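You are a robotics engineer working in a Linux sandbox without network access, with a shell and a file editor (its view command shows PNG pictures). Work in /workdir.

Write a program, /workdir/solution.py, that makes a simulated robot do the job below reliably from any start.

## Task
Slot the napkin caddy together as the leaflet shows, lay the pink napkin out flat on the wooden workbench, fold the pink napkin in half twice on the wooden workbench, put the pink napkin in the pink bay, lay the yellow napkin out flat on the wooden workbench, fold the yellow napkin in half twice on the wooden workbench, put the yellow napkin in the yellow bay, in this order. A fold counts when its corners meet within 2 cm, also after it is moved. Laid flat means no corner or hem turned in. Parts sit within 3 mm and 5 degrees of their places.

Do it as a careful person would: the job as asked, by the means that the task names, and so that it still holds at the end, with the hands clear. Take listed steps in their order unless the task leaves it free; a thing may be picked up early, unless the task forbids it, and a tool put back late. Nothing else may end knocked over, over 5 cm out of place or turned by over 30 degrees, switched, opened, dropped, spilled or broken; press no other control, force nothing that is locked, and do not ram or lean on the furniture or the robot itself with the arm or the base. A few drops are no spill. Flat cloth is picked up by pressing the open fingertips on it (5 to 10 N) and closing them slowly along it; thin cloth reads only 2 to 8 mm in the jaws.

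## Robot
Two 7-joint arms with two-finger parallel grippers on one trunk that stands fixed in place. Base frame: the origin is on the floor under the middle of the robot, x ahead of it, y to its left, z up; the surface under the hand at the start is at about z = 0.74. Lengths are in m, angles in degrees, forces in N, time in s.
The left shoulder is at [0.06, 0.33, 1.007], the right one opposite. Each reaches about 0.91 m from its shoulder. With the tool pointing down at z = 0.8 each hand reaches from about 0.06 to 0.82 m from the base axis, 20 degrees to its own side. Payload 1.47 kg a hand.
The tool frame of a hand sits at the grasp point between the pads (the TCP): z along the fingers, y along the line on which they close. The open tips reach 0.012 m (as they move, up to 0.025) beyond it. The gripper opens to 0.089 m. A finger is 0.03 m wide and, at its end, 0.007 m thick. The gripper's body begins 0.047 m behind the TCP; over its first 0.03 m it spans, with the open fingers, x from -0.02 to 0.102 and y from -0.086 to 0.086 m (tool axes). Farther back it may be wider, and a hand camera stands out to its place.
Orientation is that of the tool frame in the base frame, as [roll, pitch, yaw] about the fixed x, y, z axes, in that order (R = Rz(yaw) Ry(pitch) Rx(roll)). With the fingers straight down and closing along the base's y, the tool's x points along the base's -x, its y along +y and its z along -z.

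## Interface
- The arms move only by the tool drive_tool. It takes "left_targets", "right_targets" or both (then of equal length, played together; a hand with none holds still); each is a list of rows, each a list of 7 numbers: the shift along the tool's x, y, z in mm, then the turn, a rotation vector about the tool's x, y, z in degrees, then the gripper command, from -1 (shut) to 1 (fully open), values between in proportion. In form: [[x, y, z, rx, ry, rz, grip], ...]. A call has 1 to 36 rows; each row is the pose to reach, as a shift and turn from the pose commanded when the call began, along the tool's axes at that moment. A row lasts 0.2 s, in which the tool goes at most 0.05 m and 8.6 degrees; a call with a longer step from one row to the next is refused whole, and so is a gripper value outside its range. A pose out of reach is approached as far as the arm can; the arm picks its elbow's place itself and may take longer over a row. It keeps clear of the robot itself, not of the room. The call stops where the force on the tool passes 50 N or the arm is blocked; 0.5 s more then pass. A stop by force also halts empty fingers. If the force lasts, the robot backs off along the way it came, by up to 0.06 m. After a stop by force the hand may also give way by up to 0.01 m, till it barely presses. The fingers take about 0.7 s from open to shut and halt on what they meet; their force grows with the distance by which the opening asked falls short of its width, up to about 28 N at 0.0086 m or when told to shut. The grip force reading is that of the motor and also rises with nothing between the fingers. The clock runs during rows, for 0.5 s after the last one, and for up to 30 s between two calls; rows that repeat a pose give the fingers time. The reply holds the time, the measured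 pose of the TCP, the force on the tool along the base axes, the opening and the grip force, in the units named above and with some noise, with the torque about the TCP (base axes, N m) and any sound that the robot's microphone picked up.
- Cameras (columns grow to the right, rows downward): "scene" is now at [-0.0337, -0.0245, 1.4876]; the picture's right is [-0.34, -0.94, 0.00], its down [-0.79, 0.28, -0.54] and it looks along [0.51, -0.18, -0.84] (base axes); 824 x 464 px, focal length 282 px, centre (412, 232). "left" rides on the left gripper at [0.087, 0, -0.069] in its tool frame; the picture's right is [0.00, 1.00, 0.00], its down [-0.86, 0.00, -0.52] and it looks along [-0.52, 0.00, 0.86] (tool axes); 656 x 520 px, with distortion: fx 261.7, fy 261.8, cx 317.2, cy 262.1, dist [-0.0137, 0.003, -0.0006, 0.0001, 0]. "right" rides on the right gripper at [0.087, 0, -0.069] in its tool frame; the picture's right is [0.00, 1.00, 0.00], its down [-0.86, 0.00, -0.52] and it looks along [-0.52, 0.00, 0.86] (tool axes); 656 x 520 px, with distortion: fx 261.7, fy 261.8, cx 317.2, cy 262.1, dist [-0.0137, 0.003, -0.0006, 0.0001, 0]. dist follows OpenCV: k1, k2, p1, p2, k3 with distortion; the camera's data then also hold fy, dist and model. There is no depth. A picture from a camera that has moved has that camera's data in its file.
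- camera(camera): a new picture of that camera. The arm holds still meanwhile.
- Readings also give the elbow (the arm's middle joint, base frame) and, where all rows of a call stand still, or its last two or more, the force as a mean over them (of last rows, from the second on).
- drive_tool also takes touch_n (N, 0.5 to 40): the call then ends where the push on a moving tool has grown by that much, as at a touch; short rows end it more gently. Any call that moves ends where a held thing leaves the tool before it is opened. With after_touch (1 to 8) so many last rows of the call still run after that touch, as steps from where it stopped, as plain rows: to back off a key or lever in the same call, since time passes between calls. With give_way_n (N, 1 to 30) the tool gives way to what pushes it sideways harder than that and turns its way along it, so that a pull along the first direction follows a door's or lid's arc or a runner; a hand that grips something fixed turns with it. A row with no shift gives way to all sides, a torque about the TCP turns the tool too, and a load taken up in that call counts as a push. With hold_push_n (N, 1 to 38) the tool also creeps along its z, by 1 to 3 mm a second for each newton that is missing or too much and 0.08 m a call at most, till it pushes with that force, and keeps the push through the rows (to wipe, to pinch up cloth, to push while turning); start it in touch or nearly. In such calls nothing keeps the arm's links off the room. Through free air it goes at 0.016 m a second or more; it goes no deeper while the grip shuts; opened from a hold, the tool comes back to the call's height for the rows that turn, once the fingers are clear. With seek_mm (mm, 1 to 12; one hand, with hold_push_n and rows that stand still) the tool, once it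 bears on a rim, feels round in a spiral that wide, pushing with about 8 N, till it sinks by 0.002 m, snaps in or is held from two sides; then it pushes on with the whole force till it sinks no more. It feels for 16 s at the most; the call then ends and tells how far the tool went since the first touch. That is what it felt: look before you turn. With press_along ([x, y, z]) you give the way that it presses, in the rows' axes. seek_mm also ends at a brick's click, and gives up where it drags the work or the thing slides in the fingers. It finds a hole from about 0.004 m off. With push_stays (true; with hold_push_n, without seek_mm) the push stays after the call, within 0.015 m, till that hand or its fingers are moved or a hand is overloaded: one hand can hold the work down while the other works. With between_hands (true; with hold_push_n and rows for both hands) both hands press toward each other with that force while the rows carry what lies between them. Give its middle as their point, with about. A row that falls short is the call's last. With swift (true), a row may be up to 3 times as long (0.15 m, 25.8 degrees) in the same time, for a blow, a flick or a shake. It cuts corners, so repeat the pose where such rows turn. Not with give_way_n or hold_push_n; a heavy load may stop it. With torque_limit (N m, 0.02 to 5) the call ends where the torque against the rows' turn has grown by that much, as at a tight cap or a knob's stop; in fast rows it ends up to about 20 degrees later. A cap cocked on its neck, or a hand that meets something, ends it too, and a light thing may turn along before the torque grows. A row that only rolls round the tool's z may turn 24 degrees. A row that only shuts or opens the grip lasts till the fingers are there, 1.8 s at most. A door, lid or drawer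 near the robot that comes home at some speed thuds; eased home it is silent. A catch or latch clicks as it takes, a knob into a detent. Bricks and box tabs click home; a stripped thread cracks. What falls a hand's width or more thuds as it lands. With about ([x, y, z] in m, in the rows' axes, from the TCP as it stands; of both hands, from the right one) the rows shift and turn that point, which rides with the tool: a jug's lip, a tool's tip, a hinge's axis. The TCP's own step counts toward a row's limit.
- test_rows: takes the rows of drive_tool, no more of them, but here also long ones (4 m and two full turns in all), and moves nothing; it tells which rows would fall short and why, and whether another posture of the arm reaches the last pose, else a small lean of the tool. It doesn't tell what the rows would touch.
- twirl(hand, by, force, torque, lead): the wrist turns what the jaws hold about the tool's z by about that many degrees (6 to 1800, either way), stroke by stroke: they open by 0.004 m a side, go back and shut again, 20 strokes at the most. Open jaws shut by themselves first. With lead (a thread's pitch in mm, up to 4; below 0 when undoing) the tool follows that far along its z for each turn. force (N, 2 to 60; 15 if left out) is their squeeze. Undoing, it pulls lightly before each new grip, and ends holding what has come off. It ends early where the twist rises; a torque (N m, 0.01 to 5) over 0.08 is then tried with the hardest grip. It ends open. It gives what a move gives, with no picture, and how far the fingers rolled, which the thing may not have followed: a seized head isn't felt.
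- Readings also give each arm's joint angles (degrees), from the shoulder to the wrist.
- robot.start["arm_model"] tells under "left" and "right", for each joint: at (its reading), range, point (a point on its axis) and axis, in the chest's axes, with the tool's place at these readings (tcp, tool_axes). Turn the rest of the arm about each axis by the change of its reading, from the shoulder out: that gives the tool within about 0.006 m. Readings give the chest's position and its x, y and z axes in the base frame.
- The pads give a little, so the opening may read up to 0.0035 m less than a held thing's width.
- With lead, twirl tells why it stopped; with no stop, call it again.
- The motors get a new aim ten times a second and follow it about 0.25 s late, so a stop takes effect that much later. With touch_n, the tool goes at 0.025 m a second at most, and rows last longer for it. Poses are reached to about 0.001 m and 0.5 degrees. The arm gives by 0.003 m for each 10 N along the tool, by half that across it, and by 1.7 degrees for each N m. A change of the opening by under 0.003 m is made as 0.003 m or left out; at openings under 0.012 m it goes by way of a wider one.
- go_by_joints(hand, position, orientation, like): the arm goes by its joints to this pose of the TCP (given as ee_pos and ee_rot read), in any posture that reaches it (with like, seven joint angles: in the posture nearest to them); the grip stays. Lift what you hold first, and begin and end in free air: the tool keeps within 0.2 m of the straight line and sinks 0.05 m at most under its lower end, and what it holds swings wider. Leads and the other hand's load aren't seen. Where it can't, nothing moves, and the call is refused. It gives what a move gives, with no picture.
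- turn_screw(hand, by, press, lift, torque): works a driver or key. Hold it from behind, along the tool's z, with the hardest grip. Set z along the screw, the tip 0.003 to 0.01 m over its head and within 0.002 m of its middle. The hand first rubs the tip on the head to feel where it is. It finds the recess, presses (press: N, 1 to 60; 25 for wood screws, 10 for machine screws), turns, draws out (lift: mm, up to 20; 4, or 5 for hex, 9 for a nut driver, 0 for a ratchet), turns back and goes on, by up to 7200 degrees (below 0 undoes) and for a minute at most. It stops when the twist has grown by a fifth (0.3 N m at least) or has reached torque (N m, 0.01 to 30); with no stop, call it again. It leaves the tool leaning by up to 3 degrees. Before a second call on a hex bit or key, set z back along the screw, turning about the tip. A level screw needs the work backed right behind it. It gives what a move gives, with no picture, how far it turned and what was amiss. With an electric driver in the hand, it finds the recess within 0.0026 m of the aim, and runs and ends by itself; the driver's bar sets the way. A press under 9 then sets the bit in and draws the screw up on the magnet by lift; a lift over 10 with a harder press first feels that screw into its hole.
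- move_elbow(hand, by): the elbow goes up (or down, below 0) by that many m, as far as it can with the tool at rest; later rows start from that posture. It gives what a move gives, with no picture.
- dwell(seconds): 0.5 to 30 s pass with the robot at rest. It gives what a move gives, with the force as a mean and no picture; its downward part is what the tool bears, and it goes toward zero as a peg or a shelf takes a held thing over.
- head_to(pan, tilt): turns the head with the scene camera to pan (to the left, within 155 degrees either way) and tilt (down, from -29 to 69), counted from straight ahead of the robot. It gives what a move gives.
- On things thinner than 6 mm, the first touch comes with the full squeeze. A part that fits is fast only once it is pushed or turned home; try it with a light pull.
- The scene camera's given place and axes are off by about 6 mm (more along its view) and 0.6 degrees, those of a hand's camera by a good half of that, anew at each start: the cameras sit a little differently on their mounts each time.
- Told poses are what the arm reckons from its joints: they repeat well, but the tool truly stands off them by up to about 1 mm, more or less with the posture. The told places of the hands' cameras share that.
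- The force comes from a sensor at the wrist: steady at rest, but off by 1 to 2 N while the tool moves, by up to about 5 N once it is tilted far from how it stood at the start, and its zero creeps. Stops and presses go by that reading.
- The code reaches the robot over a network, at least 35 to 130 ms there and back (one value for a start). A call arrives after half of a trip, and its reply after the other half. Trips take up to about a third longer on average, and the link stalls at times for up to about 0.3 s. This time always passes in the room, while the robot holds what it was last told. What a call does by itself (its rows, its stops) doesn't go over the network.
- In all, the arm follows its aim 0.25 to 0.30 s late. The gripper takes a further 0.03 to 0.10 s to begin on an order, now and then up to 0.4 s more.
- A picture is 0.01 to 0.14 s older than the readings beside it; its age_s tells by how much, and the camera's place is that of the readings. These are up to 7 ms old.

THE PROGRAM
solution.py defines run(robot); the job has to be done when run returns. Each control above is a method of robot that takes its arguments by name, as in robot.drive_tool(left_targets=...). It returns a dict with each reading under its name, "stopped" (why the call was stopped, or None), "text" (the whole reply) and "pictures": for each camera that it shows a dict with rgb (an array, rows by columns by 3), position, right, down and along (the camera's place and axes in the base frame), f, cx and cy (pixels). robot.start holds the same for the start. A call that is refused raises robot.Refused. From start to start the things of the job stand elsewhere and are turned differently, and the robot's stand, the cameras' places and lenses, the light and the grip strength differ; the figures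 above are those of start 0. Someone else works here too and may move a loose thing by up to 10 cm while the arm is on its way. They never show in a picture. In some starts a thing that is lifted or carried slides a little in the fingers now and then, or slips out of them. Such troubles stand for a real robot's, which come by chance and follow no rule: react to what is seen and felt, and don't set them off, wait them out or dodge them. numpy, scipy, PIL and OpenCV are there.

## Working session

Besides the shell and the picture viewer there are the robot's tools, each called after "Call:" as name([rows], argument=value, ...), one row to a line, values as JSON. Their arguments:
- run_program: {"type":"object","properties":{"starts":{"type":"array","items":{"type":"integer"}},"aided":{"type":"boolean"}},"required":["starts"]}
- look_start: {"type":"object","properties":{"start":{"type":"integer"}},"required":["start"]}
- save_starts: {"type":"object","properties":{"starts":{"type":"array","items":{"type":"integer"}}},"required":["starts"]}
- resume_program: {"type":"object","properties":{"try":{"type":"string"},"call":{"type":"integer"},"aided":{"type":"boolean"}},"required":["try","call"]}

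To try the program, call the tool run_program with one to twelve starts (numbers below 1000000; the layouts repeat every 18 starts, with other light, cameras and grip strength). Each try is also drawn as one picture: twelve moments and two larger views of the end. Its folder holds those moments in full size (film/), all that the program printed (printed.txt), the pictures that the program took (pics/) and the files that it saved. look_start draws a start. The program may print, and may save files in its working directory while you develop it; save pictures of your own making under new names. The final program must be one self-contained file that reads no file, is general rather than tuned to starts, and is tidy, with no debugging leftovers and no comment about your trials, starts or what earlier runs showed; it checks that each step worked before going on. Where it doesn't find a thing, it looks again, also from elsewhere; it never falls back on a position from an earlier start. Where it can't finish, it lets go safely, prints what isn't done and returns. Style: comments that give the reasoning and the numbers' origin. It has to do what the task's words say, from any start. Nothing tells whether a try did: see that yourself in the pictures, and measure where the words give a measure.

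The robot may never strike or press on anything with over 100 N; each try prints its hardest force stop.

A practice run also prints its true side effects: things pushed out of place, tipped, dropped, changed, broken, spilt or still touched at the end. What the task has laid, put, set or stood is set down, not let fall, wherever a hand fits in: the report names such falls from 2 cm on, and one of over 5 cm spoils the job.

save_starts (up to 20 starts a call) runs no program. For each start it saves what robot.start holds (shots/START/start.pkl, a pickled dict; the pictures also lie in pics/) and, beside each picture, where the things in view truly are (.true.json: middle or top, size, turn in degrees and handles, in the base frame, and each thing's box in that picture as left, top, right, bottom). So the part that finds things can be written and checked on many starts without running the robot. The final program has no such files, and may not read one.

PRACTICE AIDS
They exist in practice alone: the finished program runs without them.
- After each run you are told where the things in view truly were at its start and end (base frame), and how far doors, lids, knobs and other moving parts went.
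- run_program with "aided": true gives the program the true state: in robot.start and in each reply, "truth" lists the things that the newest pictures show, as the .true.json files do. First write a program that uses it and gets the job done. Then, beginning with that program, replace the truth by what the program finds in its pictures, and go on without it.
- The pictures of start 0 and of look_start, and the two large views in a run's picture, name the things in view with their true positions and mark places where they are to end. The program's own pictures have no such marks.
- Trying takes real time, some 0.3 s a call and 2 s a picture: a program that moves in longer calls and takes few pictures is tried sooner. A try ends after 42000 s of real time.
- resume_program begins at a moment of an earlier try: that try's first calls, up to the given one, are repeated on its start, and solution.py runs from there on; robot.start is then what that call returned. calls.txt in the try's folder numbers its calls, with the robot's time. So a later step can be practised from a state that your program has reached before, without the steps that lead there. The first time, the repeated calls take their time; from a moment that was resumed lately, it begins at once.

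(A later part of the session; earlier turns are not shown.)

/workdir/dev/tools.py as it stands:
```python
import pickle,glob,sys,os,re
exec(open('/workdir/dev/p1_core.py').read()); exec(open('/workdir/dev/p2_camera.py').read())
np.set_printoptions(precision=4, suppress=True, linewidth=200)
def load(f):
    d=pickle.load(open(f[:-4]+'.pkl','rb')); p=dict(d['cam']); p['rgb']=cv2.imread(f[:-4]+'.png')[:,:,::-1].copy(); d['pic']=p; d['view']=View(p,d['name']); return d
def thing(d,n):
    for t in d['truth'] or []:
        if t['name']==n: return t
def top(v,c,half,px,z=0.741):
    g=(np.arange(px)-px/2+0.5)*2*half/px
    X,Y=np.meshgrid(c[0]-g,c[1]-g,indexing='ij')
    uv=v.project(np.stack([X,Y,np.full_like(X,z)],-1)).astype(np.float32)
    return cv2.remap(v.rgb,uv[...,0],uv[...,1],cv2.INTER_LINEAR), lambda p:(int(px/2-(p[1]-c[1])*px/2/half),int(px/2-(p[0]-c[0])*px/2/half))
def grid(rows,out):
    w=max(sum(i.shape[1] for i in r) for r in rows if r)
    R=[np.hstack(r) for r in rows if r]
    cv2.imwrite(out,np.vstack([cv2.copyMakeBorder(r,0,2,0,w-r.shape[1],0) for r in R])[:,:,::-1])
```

```bash
cd /workdir/dev; cat p5_assembly.py
```

```text
BENCH_MIDDLE, BENCH_HALF = (0.55, -0.2), np.array([0.4, 0.8])      # all that the arms can work on
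LOOKOUTS = [("right", (0.5, -0.3)), ("left", (0.5, 0.1)), ("right", (0.45, -0.65))]
OVER_PARTS = 0.89           # fingertips reach 0.025 lower, and the tallest part stands up to 0.848


def nearer_hand(xy):
    return min(HANDS, key=lambda h: np.linalg.norm(SHOULDER[h] - xy[:2]))


def places_to_try(worker, shape, last=None):
    """Where a thing may be: where it last was, else as the head sees it, else as the hands see it from high up."""
    if last is not None:
        yield last
    worker.park(*HANDS)
    yield search(worker.view("scene"), shape, BENCH_MIDDLE, BENCH_HALF, 0.005)[0]
    for hand, xy in LOOKOUTS:
        found, score = search(worker.look(hand, xy, 0.42, wound(hand, xy, 180)), shape, xy, np.array([0.35, 0.5]))
        if score > 0.5:
            yield found


def from_above(worker, frame, height, hand=None):
    """A picture of a thing with its length across the picture, where the lens sees farthest."""
    hand = hand or nearer_hand(frame.xy)
    return worker.look(hand, frame.xy, height, wound(hand, frame.xy, frame.yaw + 90, 180))


def base_in(view, guess):
    """The base as this picture shows it, or None. It is searched for anew if it isn't at the guess."""
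    for attempt in range(2):
        frame, points = fit(view, BASE, guess)
        # Of 316 edge points, a hand with a part in it still leaves over 130 in view, on both bays.
        if len(points) > 110 and min((points[:, 0] > 0).sum(), (points[:, 0] < 0).sum()) > 25:
            return frame
        if attempt == 0:
            guess, _ = search(view, BASE, guess.xy, 0.32)
    return None


def find_caddy(worker, hand=None):
    for guess in places_to_try(worker, BASE, worker.caddy):
        view = from_above(worker, guess, 0.3, hand)
        found = base_in(view, guess)
        if found is not None:
            worker.caddy = found
            return view
    raise Failed("the caddy's base was not found")


def calibrate_cameras(worker):
    """Each hand looks at the base from several sides and heights, also off its middle, or a turn of the
    camera could not be told from a turn of the base. If it is moved meanwhile, the pictures disagree."""
    plan = {"left": ((-0.12, 0.1, 90, 0.32), (0.12, 0.15, 90, 0.32), (0, 0, 90, 0.18), (0, 0.05, 15, 0.3), (0, 0.15, 185, 0.28)),
            "right": ((0.12, 0, -90, 0.3), (-0.12, 0, -90, 0.3), (0, 0, -90, 0.18), (0, -0.12, -180, 0.28), (0, 0, -270, 0.28))}
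    for _ in range(3):
        find_caddy(worker)
        views = [worker.look(hand, worker.caddy.xy + [x, y], height, yaw) for hand in HANDS for x, y, yaw, height in plan[hand]]
        base, mounts, strain = calibrate(views, worker.caddy)
        log('CAL', base.origin, base.yaw, mounts, strain)
        if strain < 1.5:
            worker.mounts.update(mounts)
            worker.caddy = Frame.level(base.xy, BASE_Z, base.yaw)
            return
    raise Failed("the hand cameras could not be calibrated")


def find_side(worker):
    """A side that stands beside the base, with its grooves toward its frame's +y."""
    for guess in places_to_try(worker, SIDE, worker.last_seen.get(SIDE)):
        view = from_above(worker, guess, 0.28)
        guess, _ = search(view, SIDE, guess.xy, 0.3, 0.003)
        frame, points = max((fit(view, SIDE, guess.nudged([0, 0, 0, 0, 0, turn])) for turn in (0, 180)), key=lambda f: len(f[1]))
        log('side', frame.origin, frame.yaw, len(points))
        if len(points) > 0.65 * len(SIDE.edges) and abs(worker.caddy.into(frame.origin)[1]) > SIDE_Y + 0.01:
            worker.last_seen[SIDE] = frame
            return frame
    raise Failed("a side was not found")


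def board_in(view, shape, guess, reach):
    """A board that stands in its tray near the guess, or None. Both faces of its top must show
    farther out than the cleats that hold it, which would else pass for a board."""
    frame, _ = fit(view, shape, guess, reaches=(reach, 0.005, 0.003))
    top = edge_hits(view, shape, frame, 0.003)[0]
    top = top[(top[:, 2] > 0) & (np.abs(top[:, 0]) > 0.04)]
    log(shape.name, frame.origin, frame.yaw, (top[:, 1] > 0).sum(), (top[:, 1] < 0).sum())
    return frame if min((top[:, 1] > 0).sum(), (top[:, 1] < 0).sum()) > 6 else None


def find_board(worker, shape):
    """The divider, or the nearer of the end boards that are left in the tray."""
    for guess in places_to_try(worker, DIVIDER, worker.last_seen.get(DIVIDER)):
        xy = guess.xy - [BOARD_PITCH, 0]
        hand = nearer_hand(xy)
        inward = 90 if hand == "left" else -90          # the camera leads, which saves reach
        view = worker.look(hand, xy, 0.34, inward)
        tray, score = search(view, BOARD_TRAY, xy, 0.25)
        log('tray', tray.origin, tray.yaw, score)
        if score < 0.65:
            continue
        slots = [tray.nudged([1000 * BOARD_PITCH * k, 0, 0, 0, 0, 90]) for k in (-1, 0, 1)]
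        worker.last_seen[DIVIDER] = slots[2]
        for slot in slots[2:] if shape is DIVIDER else slots[:2]:
            view = worker.look(hand, slot.xy, 0.27, inward + wrap(slot.yaw - 90, 180))
            frame = board_in(view, shape, slot, 0.018)
            if frame is not None:
                return frame
    raise Failed("the " + shape.name + " was not found")


def grip_pose(hand, shape, frame, flip, pitch, gap=0.0):
    """Over a part's middle, with the fingertips 20 mm down its faces."""
    return pose(frame.xy, frame.origin[2] + shape.height + 0.005, wound(hand, frame.xy, frame.yaw + flip), pitch, 0, gap)


def sighting_place(caddy, shape, target, camera_side):
    """Where a held part stands out against the base: a side over the bays, a board with the end
    that is under the camera over the pink one. Its underside then clears the sides by 13 mm."""
    if shape is SIDE:
        spot = caddy.out(caddy.into(target.origin) * [1, 0.6, 1])
    else:
        spot = caddy.out([-0.07, 0, 0]) - 0.06 * np.append(unit(camera_side[:2]), 0)
    return Frame(spot + [0, 0, 0.045], target.axes)


def choose_grip(caddy, shape, source, targets):
    """The place, hand, way round and lean with which the arm reaches all it has to, as upright as may be."""
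    options = []
    for target, hand, flip, pitch in itertools.product(targets, HANDS, (0, 180), (0, 10, 20, 30, 40, 50)):
        sighted = sighting_place(caddy, shape, target, -direction(target.yaw + flip))
        poses = [grip_pose(hand, shape, frame, flip, pitch) for frame in (source, sighted, target)]
        if all(reachable(hand, pose(q, z, *q[3:]), 0.04) for q in poses for z in (q[2], TRAVEL_Z)):
            winding = max(abs(q[3] - wrist_middle(hand, q)) for q in poses)
            spare = min(reach_left(hand, q) for q in poses)
            cost = pitch + np.abs(np.diff([q[3] for q in poses])).sum() / 4 + winding / 20 - 200 * min(spare, 0.05)
            options.append((cost, len(options), (target, hand, flip, pitch)))
    if not options:
        raise Failed("no hand reaches both the " + shape.name + " and its place")
    return min(options)[2]


class Carried:
    """A rigid part in a hand."""

    def __init__(self, worker, hand, shape, frame):
        self.worker, self.hand, self.shape = worker, hand, shape
        self.seen_at(frame)

    def seen_at(self, frame):
        self.part, self.tool = frame, self.worker.tool(self.hand)

    def frame(self):
        return self.part.carried(self.tool, self.worker.tool(self.hand))

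    def held(self):
        return abs(self.worker.opening(self.hand) - self.shape.thickness) < 0.003

    def pose_for(self, frame):
        """The hand's pose that brings the part to a frame."""
        tool = self.tool.carried(self.part, frame)
        yaw, pitch, roll = Rotation.from_matrix(tool.axes @ FINGERS_DOWN).as_euler("ZYX", degrees=True)
        return pose(tool.xy, tool.origin[2], wound(self.hand, tool.xy, yaw), pitch, -roll, 0)

    def bring(self, goal, height):
        self.worker.go(self.hand, pose(z=height), pose(goal, height, *goal[3:]), goal, goal, goal, step=0.03)
        return self.held()


def take_part(worker, hand, shape, frame, flip, pitch):
    """Looks once more from just above, then grips and lifts a little. Returns None if that fails."""
    worker.park(other(hand))
    grip = grip_pose(hand, shape, frame, flip, pitch, 0.03)
    worker.travel({hand: pose(grip, OVER_PARTS, *grip[3:])})
    view = worker.view(hand)
    if shape is SIDE:
        frame, points = fit(view, SIDE, frame)
        frame = frame if len(points) > 90 else None
    else:
        frame = board_in(view, shape, frame, 0.008)
    if frame is None:
        return None
    grip = grip_pose(hand, shape, frame, flip, pitch, 0.03)
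    worker.go(hand, pose(grip, OVER_PARTS, *grip[3:]))
    if not worker.go(hand, grip, step=0.01, touch_n=8):
        worker.still({hand: [0, 0]})
        part = Carried(worker, hand, shape, frame)
        if part.held():
            worker.shift(hand, [0, 0, 0.02], step=0.01)
        if part.held():
            return part
    worker.still({hand: [0.03]})
    worker.go(hand, pose(z=OVER_PARTS))
    return None


def sight(part, place):
    """Measures the held part and the base in one picture, so that the camera's own error drops out."""
    worker, hand, shape = part.worker, part.hand, part.shape
    model = SIDE if shape is SIDE else board_shape(shape.name, shape.height, "teal" if shape is DIVIDER else "wood on pink")
    for _ in range(4):
        target = place(worker.caddy)
        camera_side = tool_axes(part.pose_for(target))[:, 0]
        if not part.bring(part.pose_for(sighting_place(worker.caddy, shape, target, camera_side)), TRAVEL_Z):
            return False
        view = worker.view(hand)
        base = base_in(view, worker.caddy)
        if base is None:
            worker.go(hand, pose(z=1.02), pose(), pose())
            worker.caddy = base_in(worker.view(hand), worker.caddy) or worker.caddy
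            continue
        moved = np.linalg.norm(base.xy - worker.caddy.xy)
        log('base', (worker.caddy.into(base.origin) * 1000).round(2), base.yaw - worker.caddy.yaw)
        worker.caddy = base
        if moved < 0.015:
            # The pads fix a part across its thickness; along them it may have slid.
            doubt = (10, 1, 3, 0, 3, 0.5) if shape is SIDE else (10, 1, 0, 0, 0, 0.5)
            found, points = fit(view, model, part.frame(), doubt, (0.012 if shape is SIDE else 0.006, 0.003, 0.0012))
            log('held', (part.frame().into(found.origin) * 1000).round(2), Rotation.from_matrix(part.frame().axes.T @ found.axes).as_rotvec(degrees=True).round(2), len(points), (np.abs(points[:, 0]) > 0.087).sum())
            if len(points) > 30:
                part.seen_at(found)
            return True
    return False


def caught_ends(shape, off):
    """Which ends of a part land on the rim if it is off by (along, across, across at an end through a
    turn). Grooves leave 0.5 mm each way; the dowels' round tips guide a hole in from a little farther."""
    ends = np.array([-1, 1])
    along, across = off[..., :1], np.abs(off[..., 1:2] + ends * off[..., 2:])
    return np.hypot(along, across) > 0.0008 if shape is SIDE else (ends * along > 0.0005) | (across > 0.0005)


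def feel_in(part, seat):
    """Dips the part 2 mm into its joints, no more: on a rim it would tip in the pads. Force and torque tell
    which end is caught, that rules out guesses at the true seat, and the best one left is tried next."""
    worker, hand = part.worker, part.hand
    rim = DOWEL_HEIGHT if part.shape is SIDE else SIDE.height
    along, across, _ = turn_z(seat[3]).T
    to_pose = np.zeros((3, 7))
    to_pose[0, :3], to_pose[1, :3], to_pose[2, 3] = along, across, np.degrees(1 / BAY_X)
    guesses = np.random.default_rng(0).normal(0, [0.0009, 0.0008, 0.0005], (1500, 3))
    odds, aim = np.ones(len(guesses)), np.zeros(3)
    for _ in range(8):
        above = seat + aim @ to_pose + pose((0, 0), rim + 0.005, 0, 0, 0, 0)
        worker.go(hand, pose(z=max(above[2], worker.aim[hand][2])), pose(above, KEEP, *above[3:]), above, above, above, step=0.03)
        force, torque = worker.force(hand), worker.torque(hand)
        for height in (0.002, 0, -0.0022):
            worker.go(hand, pose(z=seat[2] + rim + height), pose(), pose(), pose())
            push = (worker.force(hand) - force)[2]
            if push > 1.3:              # three times the noise of a reading at rest
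                break
        else:
            return True
        lever = -(worker.torque(hand) - torque) @ across / push
        off = worker.at(hand) - seat
        off = np.array([off[:3] @ along, off[:3] @ across, np.radians(off[3]) * BAY_X])
        log('caught', (aim * 1000).round(2), (off * 1000).round(2), height, push, lever)
        odds *= np.where((caught_ends(part.shape, off - guesses) == [lever < 0.035, lever > -0.035]).all(1), 1, 0.05)
        aim = guesses[(~caught_ends(part.shape, guesses[:, None] - guesses).any(2) @ odds).argmax()]
    return False


def press_home(part, seat):
    """Down to the base and a firm push. True if the part got there, give or take a slide in the pads."""
    worker, hand = part.worker, part.hand
    worker.go(hand, pose(z=seat[2] - 0.004), step=0.004, touch_n=8)
    log('down', (worker.at(hand) - seat) * [1000, 1000, 1000, 1, 1, 1, 1])
    if worker.at(hand)[2] - seat[2] < 0.008:
        worker.still({hand: [0] * 4}, hold_push_n=12, press_along=(tool_axes(seat).T @ [0, 0, -1]).tolist())
    return part.held() and worker.at(hand)[2] - seat[2] < 0.006


def put_back(part, source):
    """Stands a part where it came from, which also sets it straight for the next grip."""
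    worker, hand, goal = part.worker, part.hand, part.pose_for(source)
    if part.held() and part.bring(pose(goal, goal[2] + 0.025, *goal[3:]), TRAVEL_Z):
        worker.go(hand, pose(z=goal[2] - 0.004), step=0.004, touch_n=8)
    worker.still({hand: [0.03]})
    worker.go(hand, pose(z=TRAVEL_Z))


def check_top(worker, hand, shape, place):
    """Presses on a part's top with the shut fingertips: that seats it and measures its height."""
    touching = BASE_Z + shape.height + TIP_REACH
    worker.go(hand, pose(z=touching + 0.02))
    upright = pose(place.xy, touching + 0.012, worker.aim[hand][3], 0, 0, 0.03)
    if not reachable(hand, upright):
        worker.park(hand)
        hand = other(hand)
        upright[3] = wound(hand, place.xy, place.yaw, 180)
    worker.travel({hand: upright})
    worker.still({hand: [0]})
    worker.go(hand, pose(z=touching - 0.008), step=0.004, touch_n=10)
    proud = worker.at(hand)[2] - touching
    log('top', proud * 1000)
    worker.go(hand, pose(z=OVER_PARTS + 0.01))
    if abs(proud) > 0.003:
        raise Failed("the %s stands %.0f mm off its seat" % (shape.name, proud * 1000))


def fit_part(worker, shape, source, places):
    """Takes a part and seats it at one of the places (functions of the base's frame), which it returns."""
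    targets = [place(worker.caddy) for place in places]
    target, hand, flip, pitch = choose_grip(worker.caddy, shape, source, targets)
    place = places[targets.index(target)]
    log('GRIP', shape.name, hand, flip, pitch)
    part = take_part(worker, hand, shape, source, flip, pitch)
    if part is None:
        return None
    source = part.part
    for _ in range(2):
        if not sight(part, place):
            break
        seat = part.pose_for(place(worker.caddy))
        if feel_in(part, seat) and press_home(part, seat):
            worker.still({hand: [0.03]})
            check_top(worker, hand, shape, place(worker.caddy))
            return place
    put_back(part, source)
    return None


def assemble(worker):
    """The leaflet's order: both sides with their grooves inward, both end boards, then the divider."""
    def at(x, y, yaw):
        return lambda base: base.nudged([1000 * x, 1000 * y, 0, 0, 0, yaw])

    steps = ((SIDE, [(0, -SIDE_Y, [0]), (0, SIDE_Y, [180])]),
             (END_BOARD, [(END_X, 0, [90, -90]), (-END_X, 0, [90, -90])]),
             (DIVIDER, [(0, 0, [90, -90])]))
    for shape, spots in steps:
        failures = 0
        while spots:
            source = find_side(worker) if shape is SIDE else find_board(worker, shape)
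            places = {at(x, y, yaw): (x, y, yaws) for x, y, yaws in spots for yaw in yaws}
            done = fit_part(worker, shape, source, list(places))
            if done:
                spots.remove(places[done])
            else:
                failures += 1
                if failures > 4:
                    raise Failed("the " + shape.name + " could not be fitted")
                find_caddy(worker)
```

```bash
cd /workdir; cat dev/sheet.py dev/show.py dev/multi.sh dev/mont.py dev/t1.py; ls runs | tail -50 | tr '\n' ' '; cat shots/0/pics/*scene*.true.json 2>/dev/null | head -c 3000 || ls shots/0
```

```text
exec(open('/workdir/dev/tools.py').read())
# sheet.py px name cams runs...
px=int(sys.argv[1]); name=sys.argv[2]+' napkin'; cams=sys.argv[3].split(','); rows=[]
for r in sys.argv[4:]:
    rng=None
    if '@' in r: r,x=r.split('@'); rng=list(map(int,x.split('-')))
    row=[]
    for f in sorted(glob.glob(r+'/v*.png')):
        if rng and not rng[0]<=int(f[-7:-4])<=rng[1]: continue
        d=load(f); T=thing(d,name)
        if d['name'] not in cams or T is None: continue
        v=d['view']
        if T['top_z']>0.83:
            u=v.project(T['centre']); h=int(0.22*v.lens[0,0]/np.linalg.norm(v.frame.origin-T['centre']))
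            im=cv2.resize(cv2.getRectSubPix(v.rgb,(2*h,2*h),tuple(map(float,u))),(px,px)); to=lambda p:tuple(int(a) for a in (v.project(p)-u+h)*px/2/h)
        else: im,to=top(v,T['centre'],0.2,px)
        for i,c in enumerate(T['own_corners']): cv2.circle(im,to(c),2,(0,0,255),-1); cv2.putText(im,str(i),to(c),0,0.4,(0,0,255),1)
        cv2.putText(im,r.split('start')[-1]+' '+f[-7:-4]+' %.2f'%T['lies_open'],(2,12),0,0.45,(0,255,0),1)
        row.append(im)
    n=1800//px
    rows+=[row[i:i+n] for i in range(0,len(row),n)]
grid(rows,'/workdir/dev/v.png')
# show.py run [px] : every picture of a run, cropped round the napkin (side views as saved)
exec(open('/workdir/dev/tools.py').read())
r=sys.argv[1]; px=int(sys.argv[2]) if len(sys.argv)>2 else 360; col=sys.argv[3] if len(sys.argv)>3 else 'pink'; rng=list(map(int,sys.argv[4].split('-'))) if len(sys.argv)>4 else (0,999); ims=[]; T=None
for f in sorted(glob.glob(r+'/v*.png')):
    d=load(f); T=thing(d,col+' napkin') or T; v=d['view']; s=f[:-8]+'s'+f[-7:]
    if not rng[0]<=int(f[-7:-4])<=rng[1]: continue
    if os.path.exists(s): im=cv2.imread(s)[:,135:465,::-1]; im=cv2.resize(im,(px,px))
    elif T is None: continue
    else:
        dist=np.linalg.norm(v.frame.origin-T['centre']); u=v.project(T['centre']); h=int(0.17*v.lens[0,0]/dist)
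        if dist<0.25: u=np.array([317.,300]); h=170
        im=cv2.resize(cv2.getRectSubPix(v.rgb,(2*h,2*h),tuple(map(float,u))),(px,px),interpolation=cv2.INTER_CUBIC)
        for i,c in enumerate(T['own_corners']): cv2.circle(im,tuple(int(a) for a in (v.project(c)-u+h)*px/2/h),2,(0,0,255),-1)
    im=im.copy(); cv2.putText(im,f[-7:-4],(2,px-5),0,0.5,(0,255,0),1); ims.append(im)
n=1800//px; grid([ims[i:i+n] for i in range(0,len(ims),n)],'/workdir/dev/v.png')
#!/bin/bash
# multi.sh px runs... : show.py for several runs, stacked
cd /workdir; px=$1; shift; i=0
for R in "$@"; do echo "== $R"; grep -E 'STATE|PINCH' $R/log.txt | cut -c1-200 | sed -e 's/^\[[^]]*\] //' -e 's/STATE //' -e 's/0\.\([0-9]\)/.\1/g'; python3 dev/show.py $R $px; cp dev/v.png /tmp/m$i.png; i=$((i+1)); done
python3 - $i <<'P'
import sys,cv2,numpy as np
I=[cv2.imread('/tmp/m%d.png'%k) for k in range(int(sys.argv[1]))]; w=max(i.shape[1] for i in I)
cv2.imwrite('/workdir/dev/v.png',np.vstack([cv2.copyMakeBorder(i,0,4,0,w-i.shape[1],0) for i in I]))
P
import sys,cv2,numpy as np
# usage: mont.py out cols scale files...
out,cols,sc=sys.argv[1],int(sys.argv[2]),float(sys.argv[3])
ims=[]
for f in sys.argv[4:]:
    crop=None
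    if '@' in f: f,c=f.split('@'); crop=list(map(int,c.split(',')))
    im=cv2.imread(f)
    if crop: im=im[crop[1]:crop[3],crop[0]:crop[2]]
    im=cv2.resize(im,None,fx=sc,fy=sc,interpolation=cv2.INTER_CUBIC if sc>1 else cv2.INTER_AREA)
    cv2.putText(im,f.split('/')[-1][:-4],(3,14),0,0.5,(0,0,255),1)
    ims.append(im)
h=max(i.shape[0] for i in ims); w=max(i.shape[1] for i in ims)
ims=[cv2.copyMakeBorder(i,0,h-i.shape[0],0,w-i.shape[1],0) for i in ims]
while len(ims)%cols: ims.append(np.zeros_like(ims[0]))
cv2.imwrite(out,np.vstack([np.hstack(ims[i:i+cols]) for i in range(0,len(ims),cols)]))
exec(open('/workdir/dev/tools.py').read())
for p in ('p3_hands','p4_shapes'): exec(open(f'/workdir/dev/{p}.py').read())
import time
def draw(v,shape,fr,pts):
    im=cv2.resize(v.rgb,None,fx=2,fy=2)
    for P,c in ((shape.edges[:,:3],(255,0,0)),(pts,(0,255,0))):
        for u in v.project(fr.out(P)): cv2.circle(im,tuple((u*2+0.5).round().astype(int).tolist()),1,c,-1)
    return im
if __name__=='__main__':
  for r in ['010_start11','010_start12','010_start20']:
    D=lambda n:load(f'runs/{r}/v{n:03d}.png')
    t=time.time(); sv=D(1)['view']
    for sh in (BASE,SIDE,BOARD_TRAY):
        b,s=search(sv,sh,(0.55,-0.2),np.array([0.4,0.75]),0.005); print(r,sh.name,b.origin,b.yaw,s,time.time()-t)
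        if sh is BASE: base=b
    vs=[D(n)['view'] for n in (3,4,5,6,8,9,10,11)]
    base,m=calibrate(vs,base); print(base.origin,base.yaw,m,time.time()-t)
    for v in vs:
        f,p=fit(v,BASE,base); print('  ',v.camera,(base.into(f.origin)*1000).round(2),round(f.yaw-base.yaw,3),len(p),np.std(misses(v,f,edge_hits(v,BASE,f,0.001))).round(2))
    pickle.dump((base.origin,base.yaw,m),open(f'runs/{r}/cal.pk','wb'))
011_start21 011_start32 012_start21 013_start21 013_start29 013_start32 014_start32 015_start36 015_start38 015_start39 015_start41 015_start43 015_start47 015_start49 015_start51 016_start47 017_start54 017_start55 017_start56 017_start59 017_start62 017_start65 017_start66 017_start68 018_start68 019_start68 020_start68 021_start68 022_start68 023_start68 024_start68 025_start68 026_start68 027_start68 028_start68 029_start68 030_start68 031_start68 032_start68 033_start68 034_start68 035_start68 036_start68 037_start68 038_start68 039_start68 040_start68 041_start68 042_start68 043_start68 {"time_s": 0.0, "things": [{"name": "caddy side", "centre": [0.473, -0.596, 0.762], "size": [0.012, 0.362, 0.032], "yaw": -88.0, "tilt": 0, "foot_top_z": [0.746, 0.778], "box": [492, 147, 558, 227]}, {"name": "caddy side", "centre": [0.471, -0.546, 0.762], "size": [0.012, 0.362, 0.032], "yaw": 92.0, "tilt": 0, "foot_top_z": [0.746, 0.778], "box": [480, 150, 544, 232]}, {"name": "caddy end board", "centre": [0.615, -0.133, 0.776], "size": [0.175, 0.008, 0.06], "yaw": -97.0, "tilt": 0, "foot_top_z": [0.746, 0.806], "box": [353, 177, 405, 197]}, {"name": "caddy end board", "centre": [0.674, -0.14, 0.776], "size": [0.175, 0.008, 0.06], "yaw": -97.0, "tilt": 0, "foot_top_z": [0.746, 0.806], "box": [351, 165, 402, 184]}, {"name": "caddy divider", "centre": [0.734, -0.148, 0.796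], "size": [0.175, 0.008, 0.1], "yaw": -97.0, "tilt": 0, "foot_top_z": [0.746, 0.846], "box": [347, 144, 399, 172]}, {"name": "pink napkin", "centre": [0.435, 0.223, 0.755], "corners": [[0.528, 0.188, 0.758], [0.485, 0.332, 0.719], [0.356, 0.25, 0.756], [0.371, 0.152, 0.75]], "top_z": 0.797, "own_corners": [[0.406, 0.239, 0.749], [0.371, 0.152, 0.75], [0.509, 0.192, 0.741], [0.485, 0.332, 0.719]], "lies_open": 0.32, "box": [244, 236, 307, 295]}, {"name": "wooden workbench", "top": [0.648, -0.46, 0.74], "size": [1.52, 0.78], "yaw": -90.0}, {"name": "pink bay", "top": [0.389, -0.39, 0.748], "size": [0.16, 0.156], "yaw": -90.0}, {"name": "yellow napkin", "centre": [0.672, 0.172, 0.76], "corners": [[0.683, 0.076, 0.754], [0.677, 0.279, 0.743], [0.624, 0.256, 0.746], [0.625, 0.058, 0.741]], "top_z": 0.823, "own_corners": [[0.677, 0.279, 0.743], [0.652, 0.215, 0.741], [0.625, 0.058, 0.741], [0.714, 0.198, 0.767]], "lies_open": 0.2, "box": [256, 181, 326, 221]}, {"name": "yellow bay", "top": [0.556, -0.39, 0.748], "size": [0.16, 0.156], "yaw": -90.0}, {"name": "napkin caddy", "centre": [0.473, -0.39, 0.756], "size": [0.186, 0.362, 0.032], "yaw": -90.0, "tilt": 0, "foot_top_z": [0.74, 0.772], "box": [423, 163, 519, 256]}, {"name": "board tray", "centre": [0.674, -0.14, 0.751], "size": [0.2, 0.18, 0.022], "yaw": -97.0, "tilt": 0, "foot_top_z": [0.74, 0.762], "box": [348, 157, 411, 204]}, {"name": "narrow tray", "centre": [0.472, -0.571, 0.747], "size": [0.1, 0.39, 0.014], "yaw": -88.0, "tilt": 0, "foot_top_z": [0.74, 0.754], "box": [474, 150, 562, 238]}]}
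```

View /workdir/dev/all0.png

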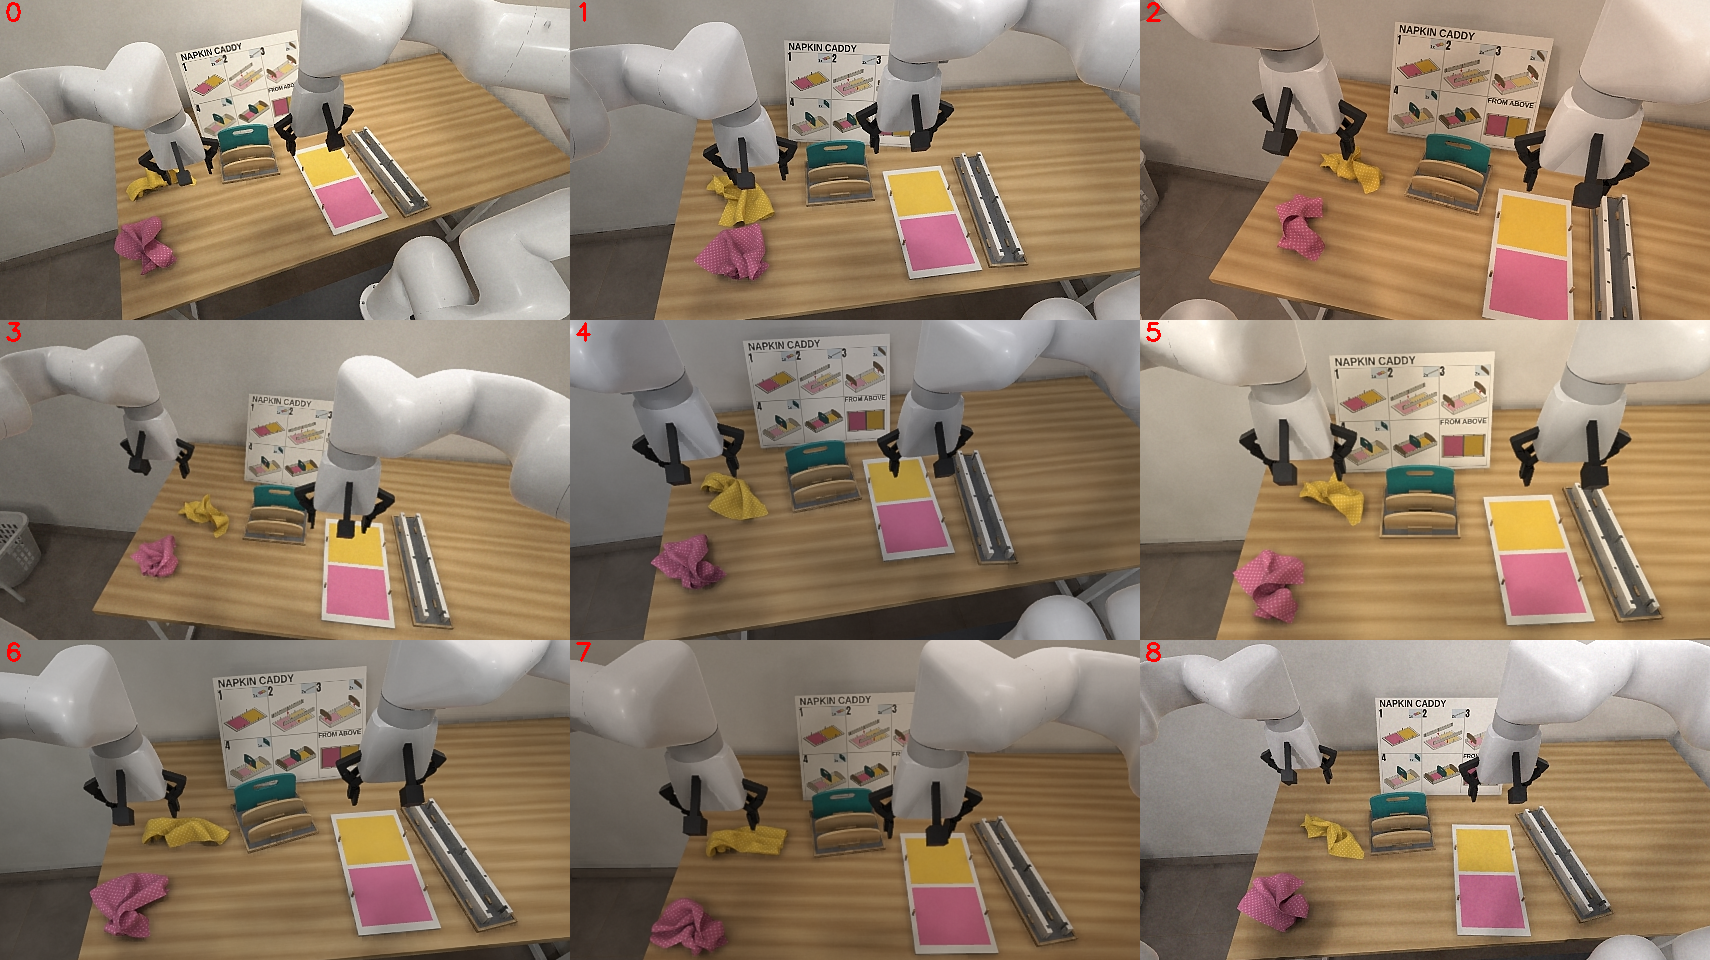

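```bash
cd /workdir; for r in runs/017_*; do echo "== $r $(tail -1 $r/log.txt | cut -c1-22)"; grep -E 'SPACE|ONE|TWO|PINCH|seen area|WIDTH|PAIR' $r/log.txt | sed -e 's/^\[ *\([0-9]*\) *\([0-9.]*\) c\([0-9]*\)\]/\1 c\3/' | awk '{ if ($3=="TWO") print $1,$2,$3,$(NF-1),$NF; else if ($3=="STATE") print $1,$2,$4,$6,$7,$8,$9; else if ($3=="SPACE") print substr($0,1,60); else print substr($0,1,50)}' | tr '\n' '|' | cut -c1-1100; echo; done
```

```text
== runs/017_start54 [  768  280.7 c157] RE
124 c48 SPACE {'edge': np.float64(0.25), 'end': np.float64(0|138 c54 seen 0.338 open 0.32 top|138 c54 PAIR 0.4939194405073767|138 c54 ONE right [0.3561 0.25  ] 77.9781765836718|171 c60 PINCH [0.0021]|248 c71 seen 0.531 open 0.51 top|248 c71 PAIR 0.297544560938078|249 c71 ONE right [0.391  0.1212] 115.080689554113|276 c77 PINCH [0.0028]|353 c87 seen 0.392 open 0.38 top|353 c87 PAIR 1.7683722734064151|353 c87 TWO 1.2691849313771968 STRAIGHT|382 c92 PINCH [0.0048, 0.0087]|428 c95 WIDTH 0.2188|492 c106 seen 0.532 open 0.51 top|492 c106 PAIR 2.5052830485068327|492 c106 TWO -2.512078181648235 FLIP|521 c111 PINCH [0.0023, 0.0021]|556 c114 WIDTH 0.22060000000000002|617 c125 seen 1.001 open 0.96 top|641 c130 PINCH [0.0021, 0.0021]|705 c145 seen 0.494 open 0.46 top|725 c149 PINCH [0.0021]|768 c157 seen 0.324 open 0.31 top|

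== runs/017_start55 [  732  270.1 c167] RE
117 c48 SPACE {'edge': np.float64(0.24800000000000003), 'end|131 c54 seen 0.368 open 0.35 top|155 c58 PINCH [0.0051]|193 c66 SPACE {'edge': np.float64(0.24800000000000003), 'end|198 c69 seen 0.254 open 0.25 top|215 c73 PINCH [0.0016]|248 c81 SPACE {'edge': np.float64(0.24600000000000002), 'end|263 c87 seen 0.398 open 0.37 top|263 c87 PAIR 1.6709348776386959|263 c87 ONE left [0.5202 0.1767] 102.3751639155255|283 c91 PINCH [0.0048]|345 c99 seen 0.422 open 0.41 top|345 c99 PAIR 0.9162689393487302|345 c99 TWO 5.829595177047992 FLIP|374 c104 PINCH [0.0024, 0.0056]|421 c107 WIDTH 0.22039999999999998|478 c118 seen 0.674 open 0.65 top|478 c118 PAIR 2.49775509892879|478 c118 TWO -9.141865059447298 FLIP|498 c123 PINCH [0.0019, 0.0019]|529 c126 WIDTH 0.21989999999999998|585 c137 seen 0.998 open 0.96 top|615 c142 PINCH [0.0019, 0.0029]|674 c155 seen 0.504 open 0.49 top|691 c159 PINCH [0.0048]|732 c167 seen 0.284 open 0.26 top|

== runs/017_start56 [  868  328.8 c168]   
126 c48 SPACE {'edge': np.float64(0.24600000000000002), 'end|139 c54 seen 0.257 open 0.25 top|139 c54 PAIR 0|139 c54 ONE left [0.4683 0.5039] 92.67389190653012|158 c58 PINCH [0.002]|217 c66 seen 0.446 open 0.43 top|217 c66 PAIR 1.6503080452064924|217 c66 TWO -24.05254078339013 FLIP|241 c71 PINCH [0.002, 0.006]|288 c74 WIDTH 0.2314|347 c85 seen 1.023 open 0.97 top|347 c85 PAIR 2.493306892649662|347 c85 TWO -3.1755064028155857 FLIP|376 c90 PINCH [0.002, 0.0015]|411 c100 seen 0.966 open 0.91 top|411 c100 PAIR 2.2204579857847553|411 c100 TWO -5.705879301625373 FLIP|437 c105 PINCH [0.002, 0.008]|468 c108 WIDTH 0.21630000000000002|529 c119 seen 1.014 open 0.96 top|530 c119 PAIR 2.1998177910918737|530 c119 TWO -0.8071842104751568 FLIP|558 c124 PINCH [0.002, 0.002]|590 c127 WIDTH 0.21519999999999997|652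 c138 seen 0.928 open 0.88 top|652 c138 PAIR 2.025518074634787|652 c138 TWO -7.917077093566888 FLIP|676 c143 PINCH [0.002, 0.002]|701 c145 WIDTH 0.20959999999999998|763 c156 seen 1.027 open 0.97 top|763 c156 PAIR 2.045080341414758|763 c156 TWO -0.9537850066538454 FLIP|789 c161 PINCH [0.002, 0.

== runs/017_start59 [  687  250.9 c150] RE
123 c48 SPACE {'edge': np.float64(0.25), 'end': np.float64(0|138 c54 seen 0.318 open 0.3 top|138 c54 PAIR 0|138 c54 ONE left [0.4522 0.4132] 92.57763335225114|155 c58 PINCH [0.0019]|218 c66 seen 0.588 open 0.56 top|218 c66 PAIR 1.353472752773491|218 c66 TWO -35.86174089068459 FLIP|243 c71 PINCH [0.0019, 0.0]|273 c81 seen 0.553 open 0.53 top|273 c81 PAIR 1.1665303956230504|273 c81 TWO -39.71492650830021 FLIP|300 c86 PINCH [0.0043, 0.0027]|363 c89 WIDTH 0.2244|423 c100 seen 0.897 open 0.86 top|423 c100 PAIR 2.510726658566775|423 c100 TWO -7.427551477589361 FLIP|451 c105 PINCH [0.0019, 0.0019]|478 c108 WIDTH 0.21409999999999998|542 c119 seen 1.005 open 0.94 top|569 c124 PINCH [0.0019, 0.0019]|627 c137 seen 0.476 open 0.47 top|645 c141 PINCH [0.0041]|687 c150 seen 0.329 open 0.32 top|

== runs/017_start62 [  119   71.8 c48] SPA
119 c48 SPACE {'edge': np.float64(0.3340000000000001), 'end'|

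== runs/017_start65 [  818  298.8 c177]   
109 c48 SPACE {'edge': np.float64(0.20000000000000004), 'end|123 c54 seen 0.302 open 0.3 top|145 c58 PINCH [0.0015]|165 c65 SPACE {'edge': np.float64(0.20000000000000004), 'end|169 c68 seen 0.318 open 0.32 top|187 c72 PINCH [0.0047]|217 c79 SPACE {'edge': np.float64(0.20000000000000004), 'end|232 c85 seen 0.220 open 0.21 top|233 c85 PAIR 0|233 c85 ONE left [0.2706 0.1965] 91.55706936945055|258 c88 PINCH [0.0012]|284 c95 seen 0.256 open 0.24 top|284 c95 PAIR 0|284 c95 ONE left [0.343  0.2196] 75.64226973952123|305 c99 PINCH [0.0015]|325 c105 seen 0.261 open 0.24 top|325 c105 PAIR 0|325 c105 ONE left [0.2612 0.2228] 95.2890395936717|347 c109 PINCH [0.0]|368 c116 seen 0.241 open 0.25 top|368 c116 PAIR 0|368 c116 ONE left [0.3471 0.248 ] 90.3863391765093|386 c120 PINCH [0.0019]|439 c128 seen 0.641 open 0.61 top|439 c128 PAIR 1.2171748752487332|439 c128 TWO -10.821933498366349 STRAIGHT|463 c133 PINCH [0.0031, 0.0081]|511 c136 WIDTH 0.3264|571 c147 seen 0.493 open 0.48 top|571 c147 PAIR 1.8266925885522463|571 c147 TWO 51.79587583137396 FLIP|600 c151 PINCH [0.0025, 0.0031]|639 c154 WIDTH 0.

== runs/017_start66 [  611  306.7 c168]   
122 c48 SPACE {'edge': np.float64(0.20000000000000004), 'end|139 c54 seen 0.225 open 0.22 top|156 c58 PINCH [0.0]|176 c65 SPACE {'edge': np.float64(0.19800000000000004), 'end|191 c71 seen 0.329 open 0.31 top|191 c71 PAIR 1.3771278200935502|191 c71 ONE right [0.453  0.1885] 91.0387102875098|217 c77 PINCH [0.002]|299 c87 seen 0.746 open 0.71 top|300 c87 PAIR 1.6981736915907137|300 c87 TWO 40.021599943721554 STRAIGHT|325 c92 PINCH [0.002, 0.0]|352 c102 seen 0.713 open 0.68 top|352 c102 PAIR 2.4794824349702473|352 c102 TWO 39.49158609822152 STRAIGHT|378 c107 PINCH [0.0016, 0.0]|407 c117 seen 0.703 open 0.67 top|407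 c117 PAIR 2.5445681957090276|407 c117 TWO 37.706808891084734 STRAIGHT|432 c122 PINCH [0.002, 0.0]|463 c132 seen 0.680 open 0.65 top|463 c132 PAIR 1.9355685712278474|463 c132 TWO 39.32174662245606 STRAIGHT|487 c137 PINCH [0.0047, 0.0]|519 c147 seen 0.679 open 0.65 top|520 c147 PAIR 1.8494749300913247|520 c147 TWO 39.15787301282779 STRAIGHT|545 c152 PINCH [0.0023, 0.0]|575 c161 seen 0.669 open 0.63 top|575 c161 PAIR 1.8574448851541092|575 c161 TWO 40.96433375946188 STRAIGHT|598 

== runs/017_start68 [  643  237.8 c134] RE
121 c48 SPACE {'edge': np.float64(0.29800000000000004), 'end|135 c54 seen 0.383 open 0.36 top|135 c54 PAIR 0|135 c54 ONE left [0.3805 0.2568] 81.69498556529717|162 c57 PINCH [0.0017]|228 c66 seen 0.642 open 0.6 top|228 c66 PAIR 1.526857602617884|228 c66 TWO -29.085796450285386 FLIP|260 c71 PINCH [0.002, 0.0037]|316 c74 WIDTH 0.23629999999999998|384 c85 seen 0.768 open 0.74 top|384 c85 PAIR 2.5445450261595175|384 c85 TWO 13.904391784525387 FLIP|406 c90 PINCH [0.0024, 0.0024]|438 c93 WIDTH 0.2193|491 c104 seen 0.996 open 0.96 top|518 c109 PINCH [0.002, 0.002]|581 c122 seen 0.484 open 0.47 top|600 c126 PINCH [0.0037]|643 c134 seen 0.253 open 0.25 top|
```

```bash
cd /workdir; python3 dev/sheet.py 200 pink left runs/017_*
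```

```text
(no output)
```

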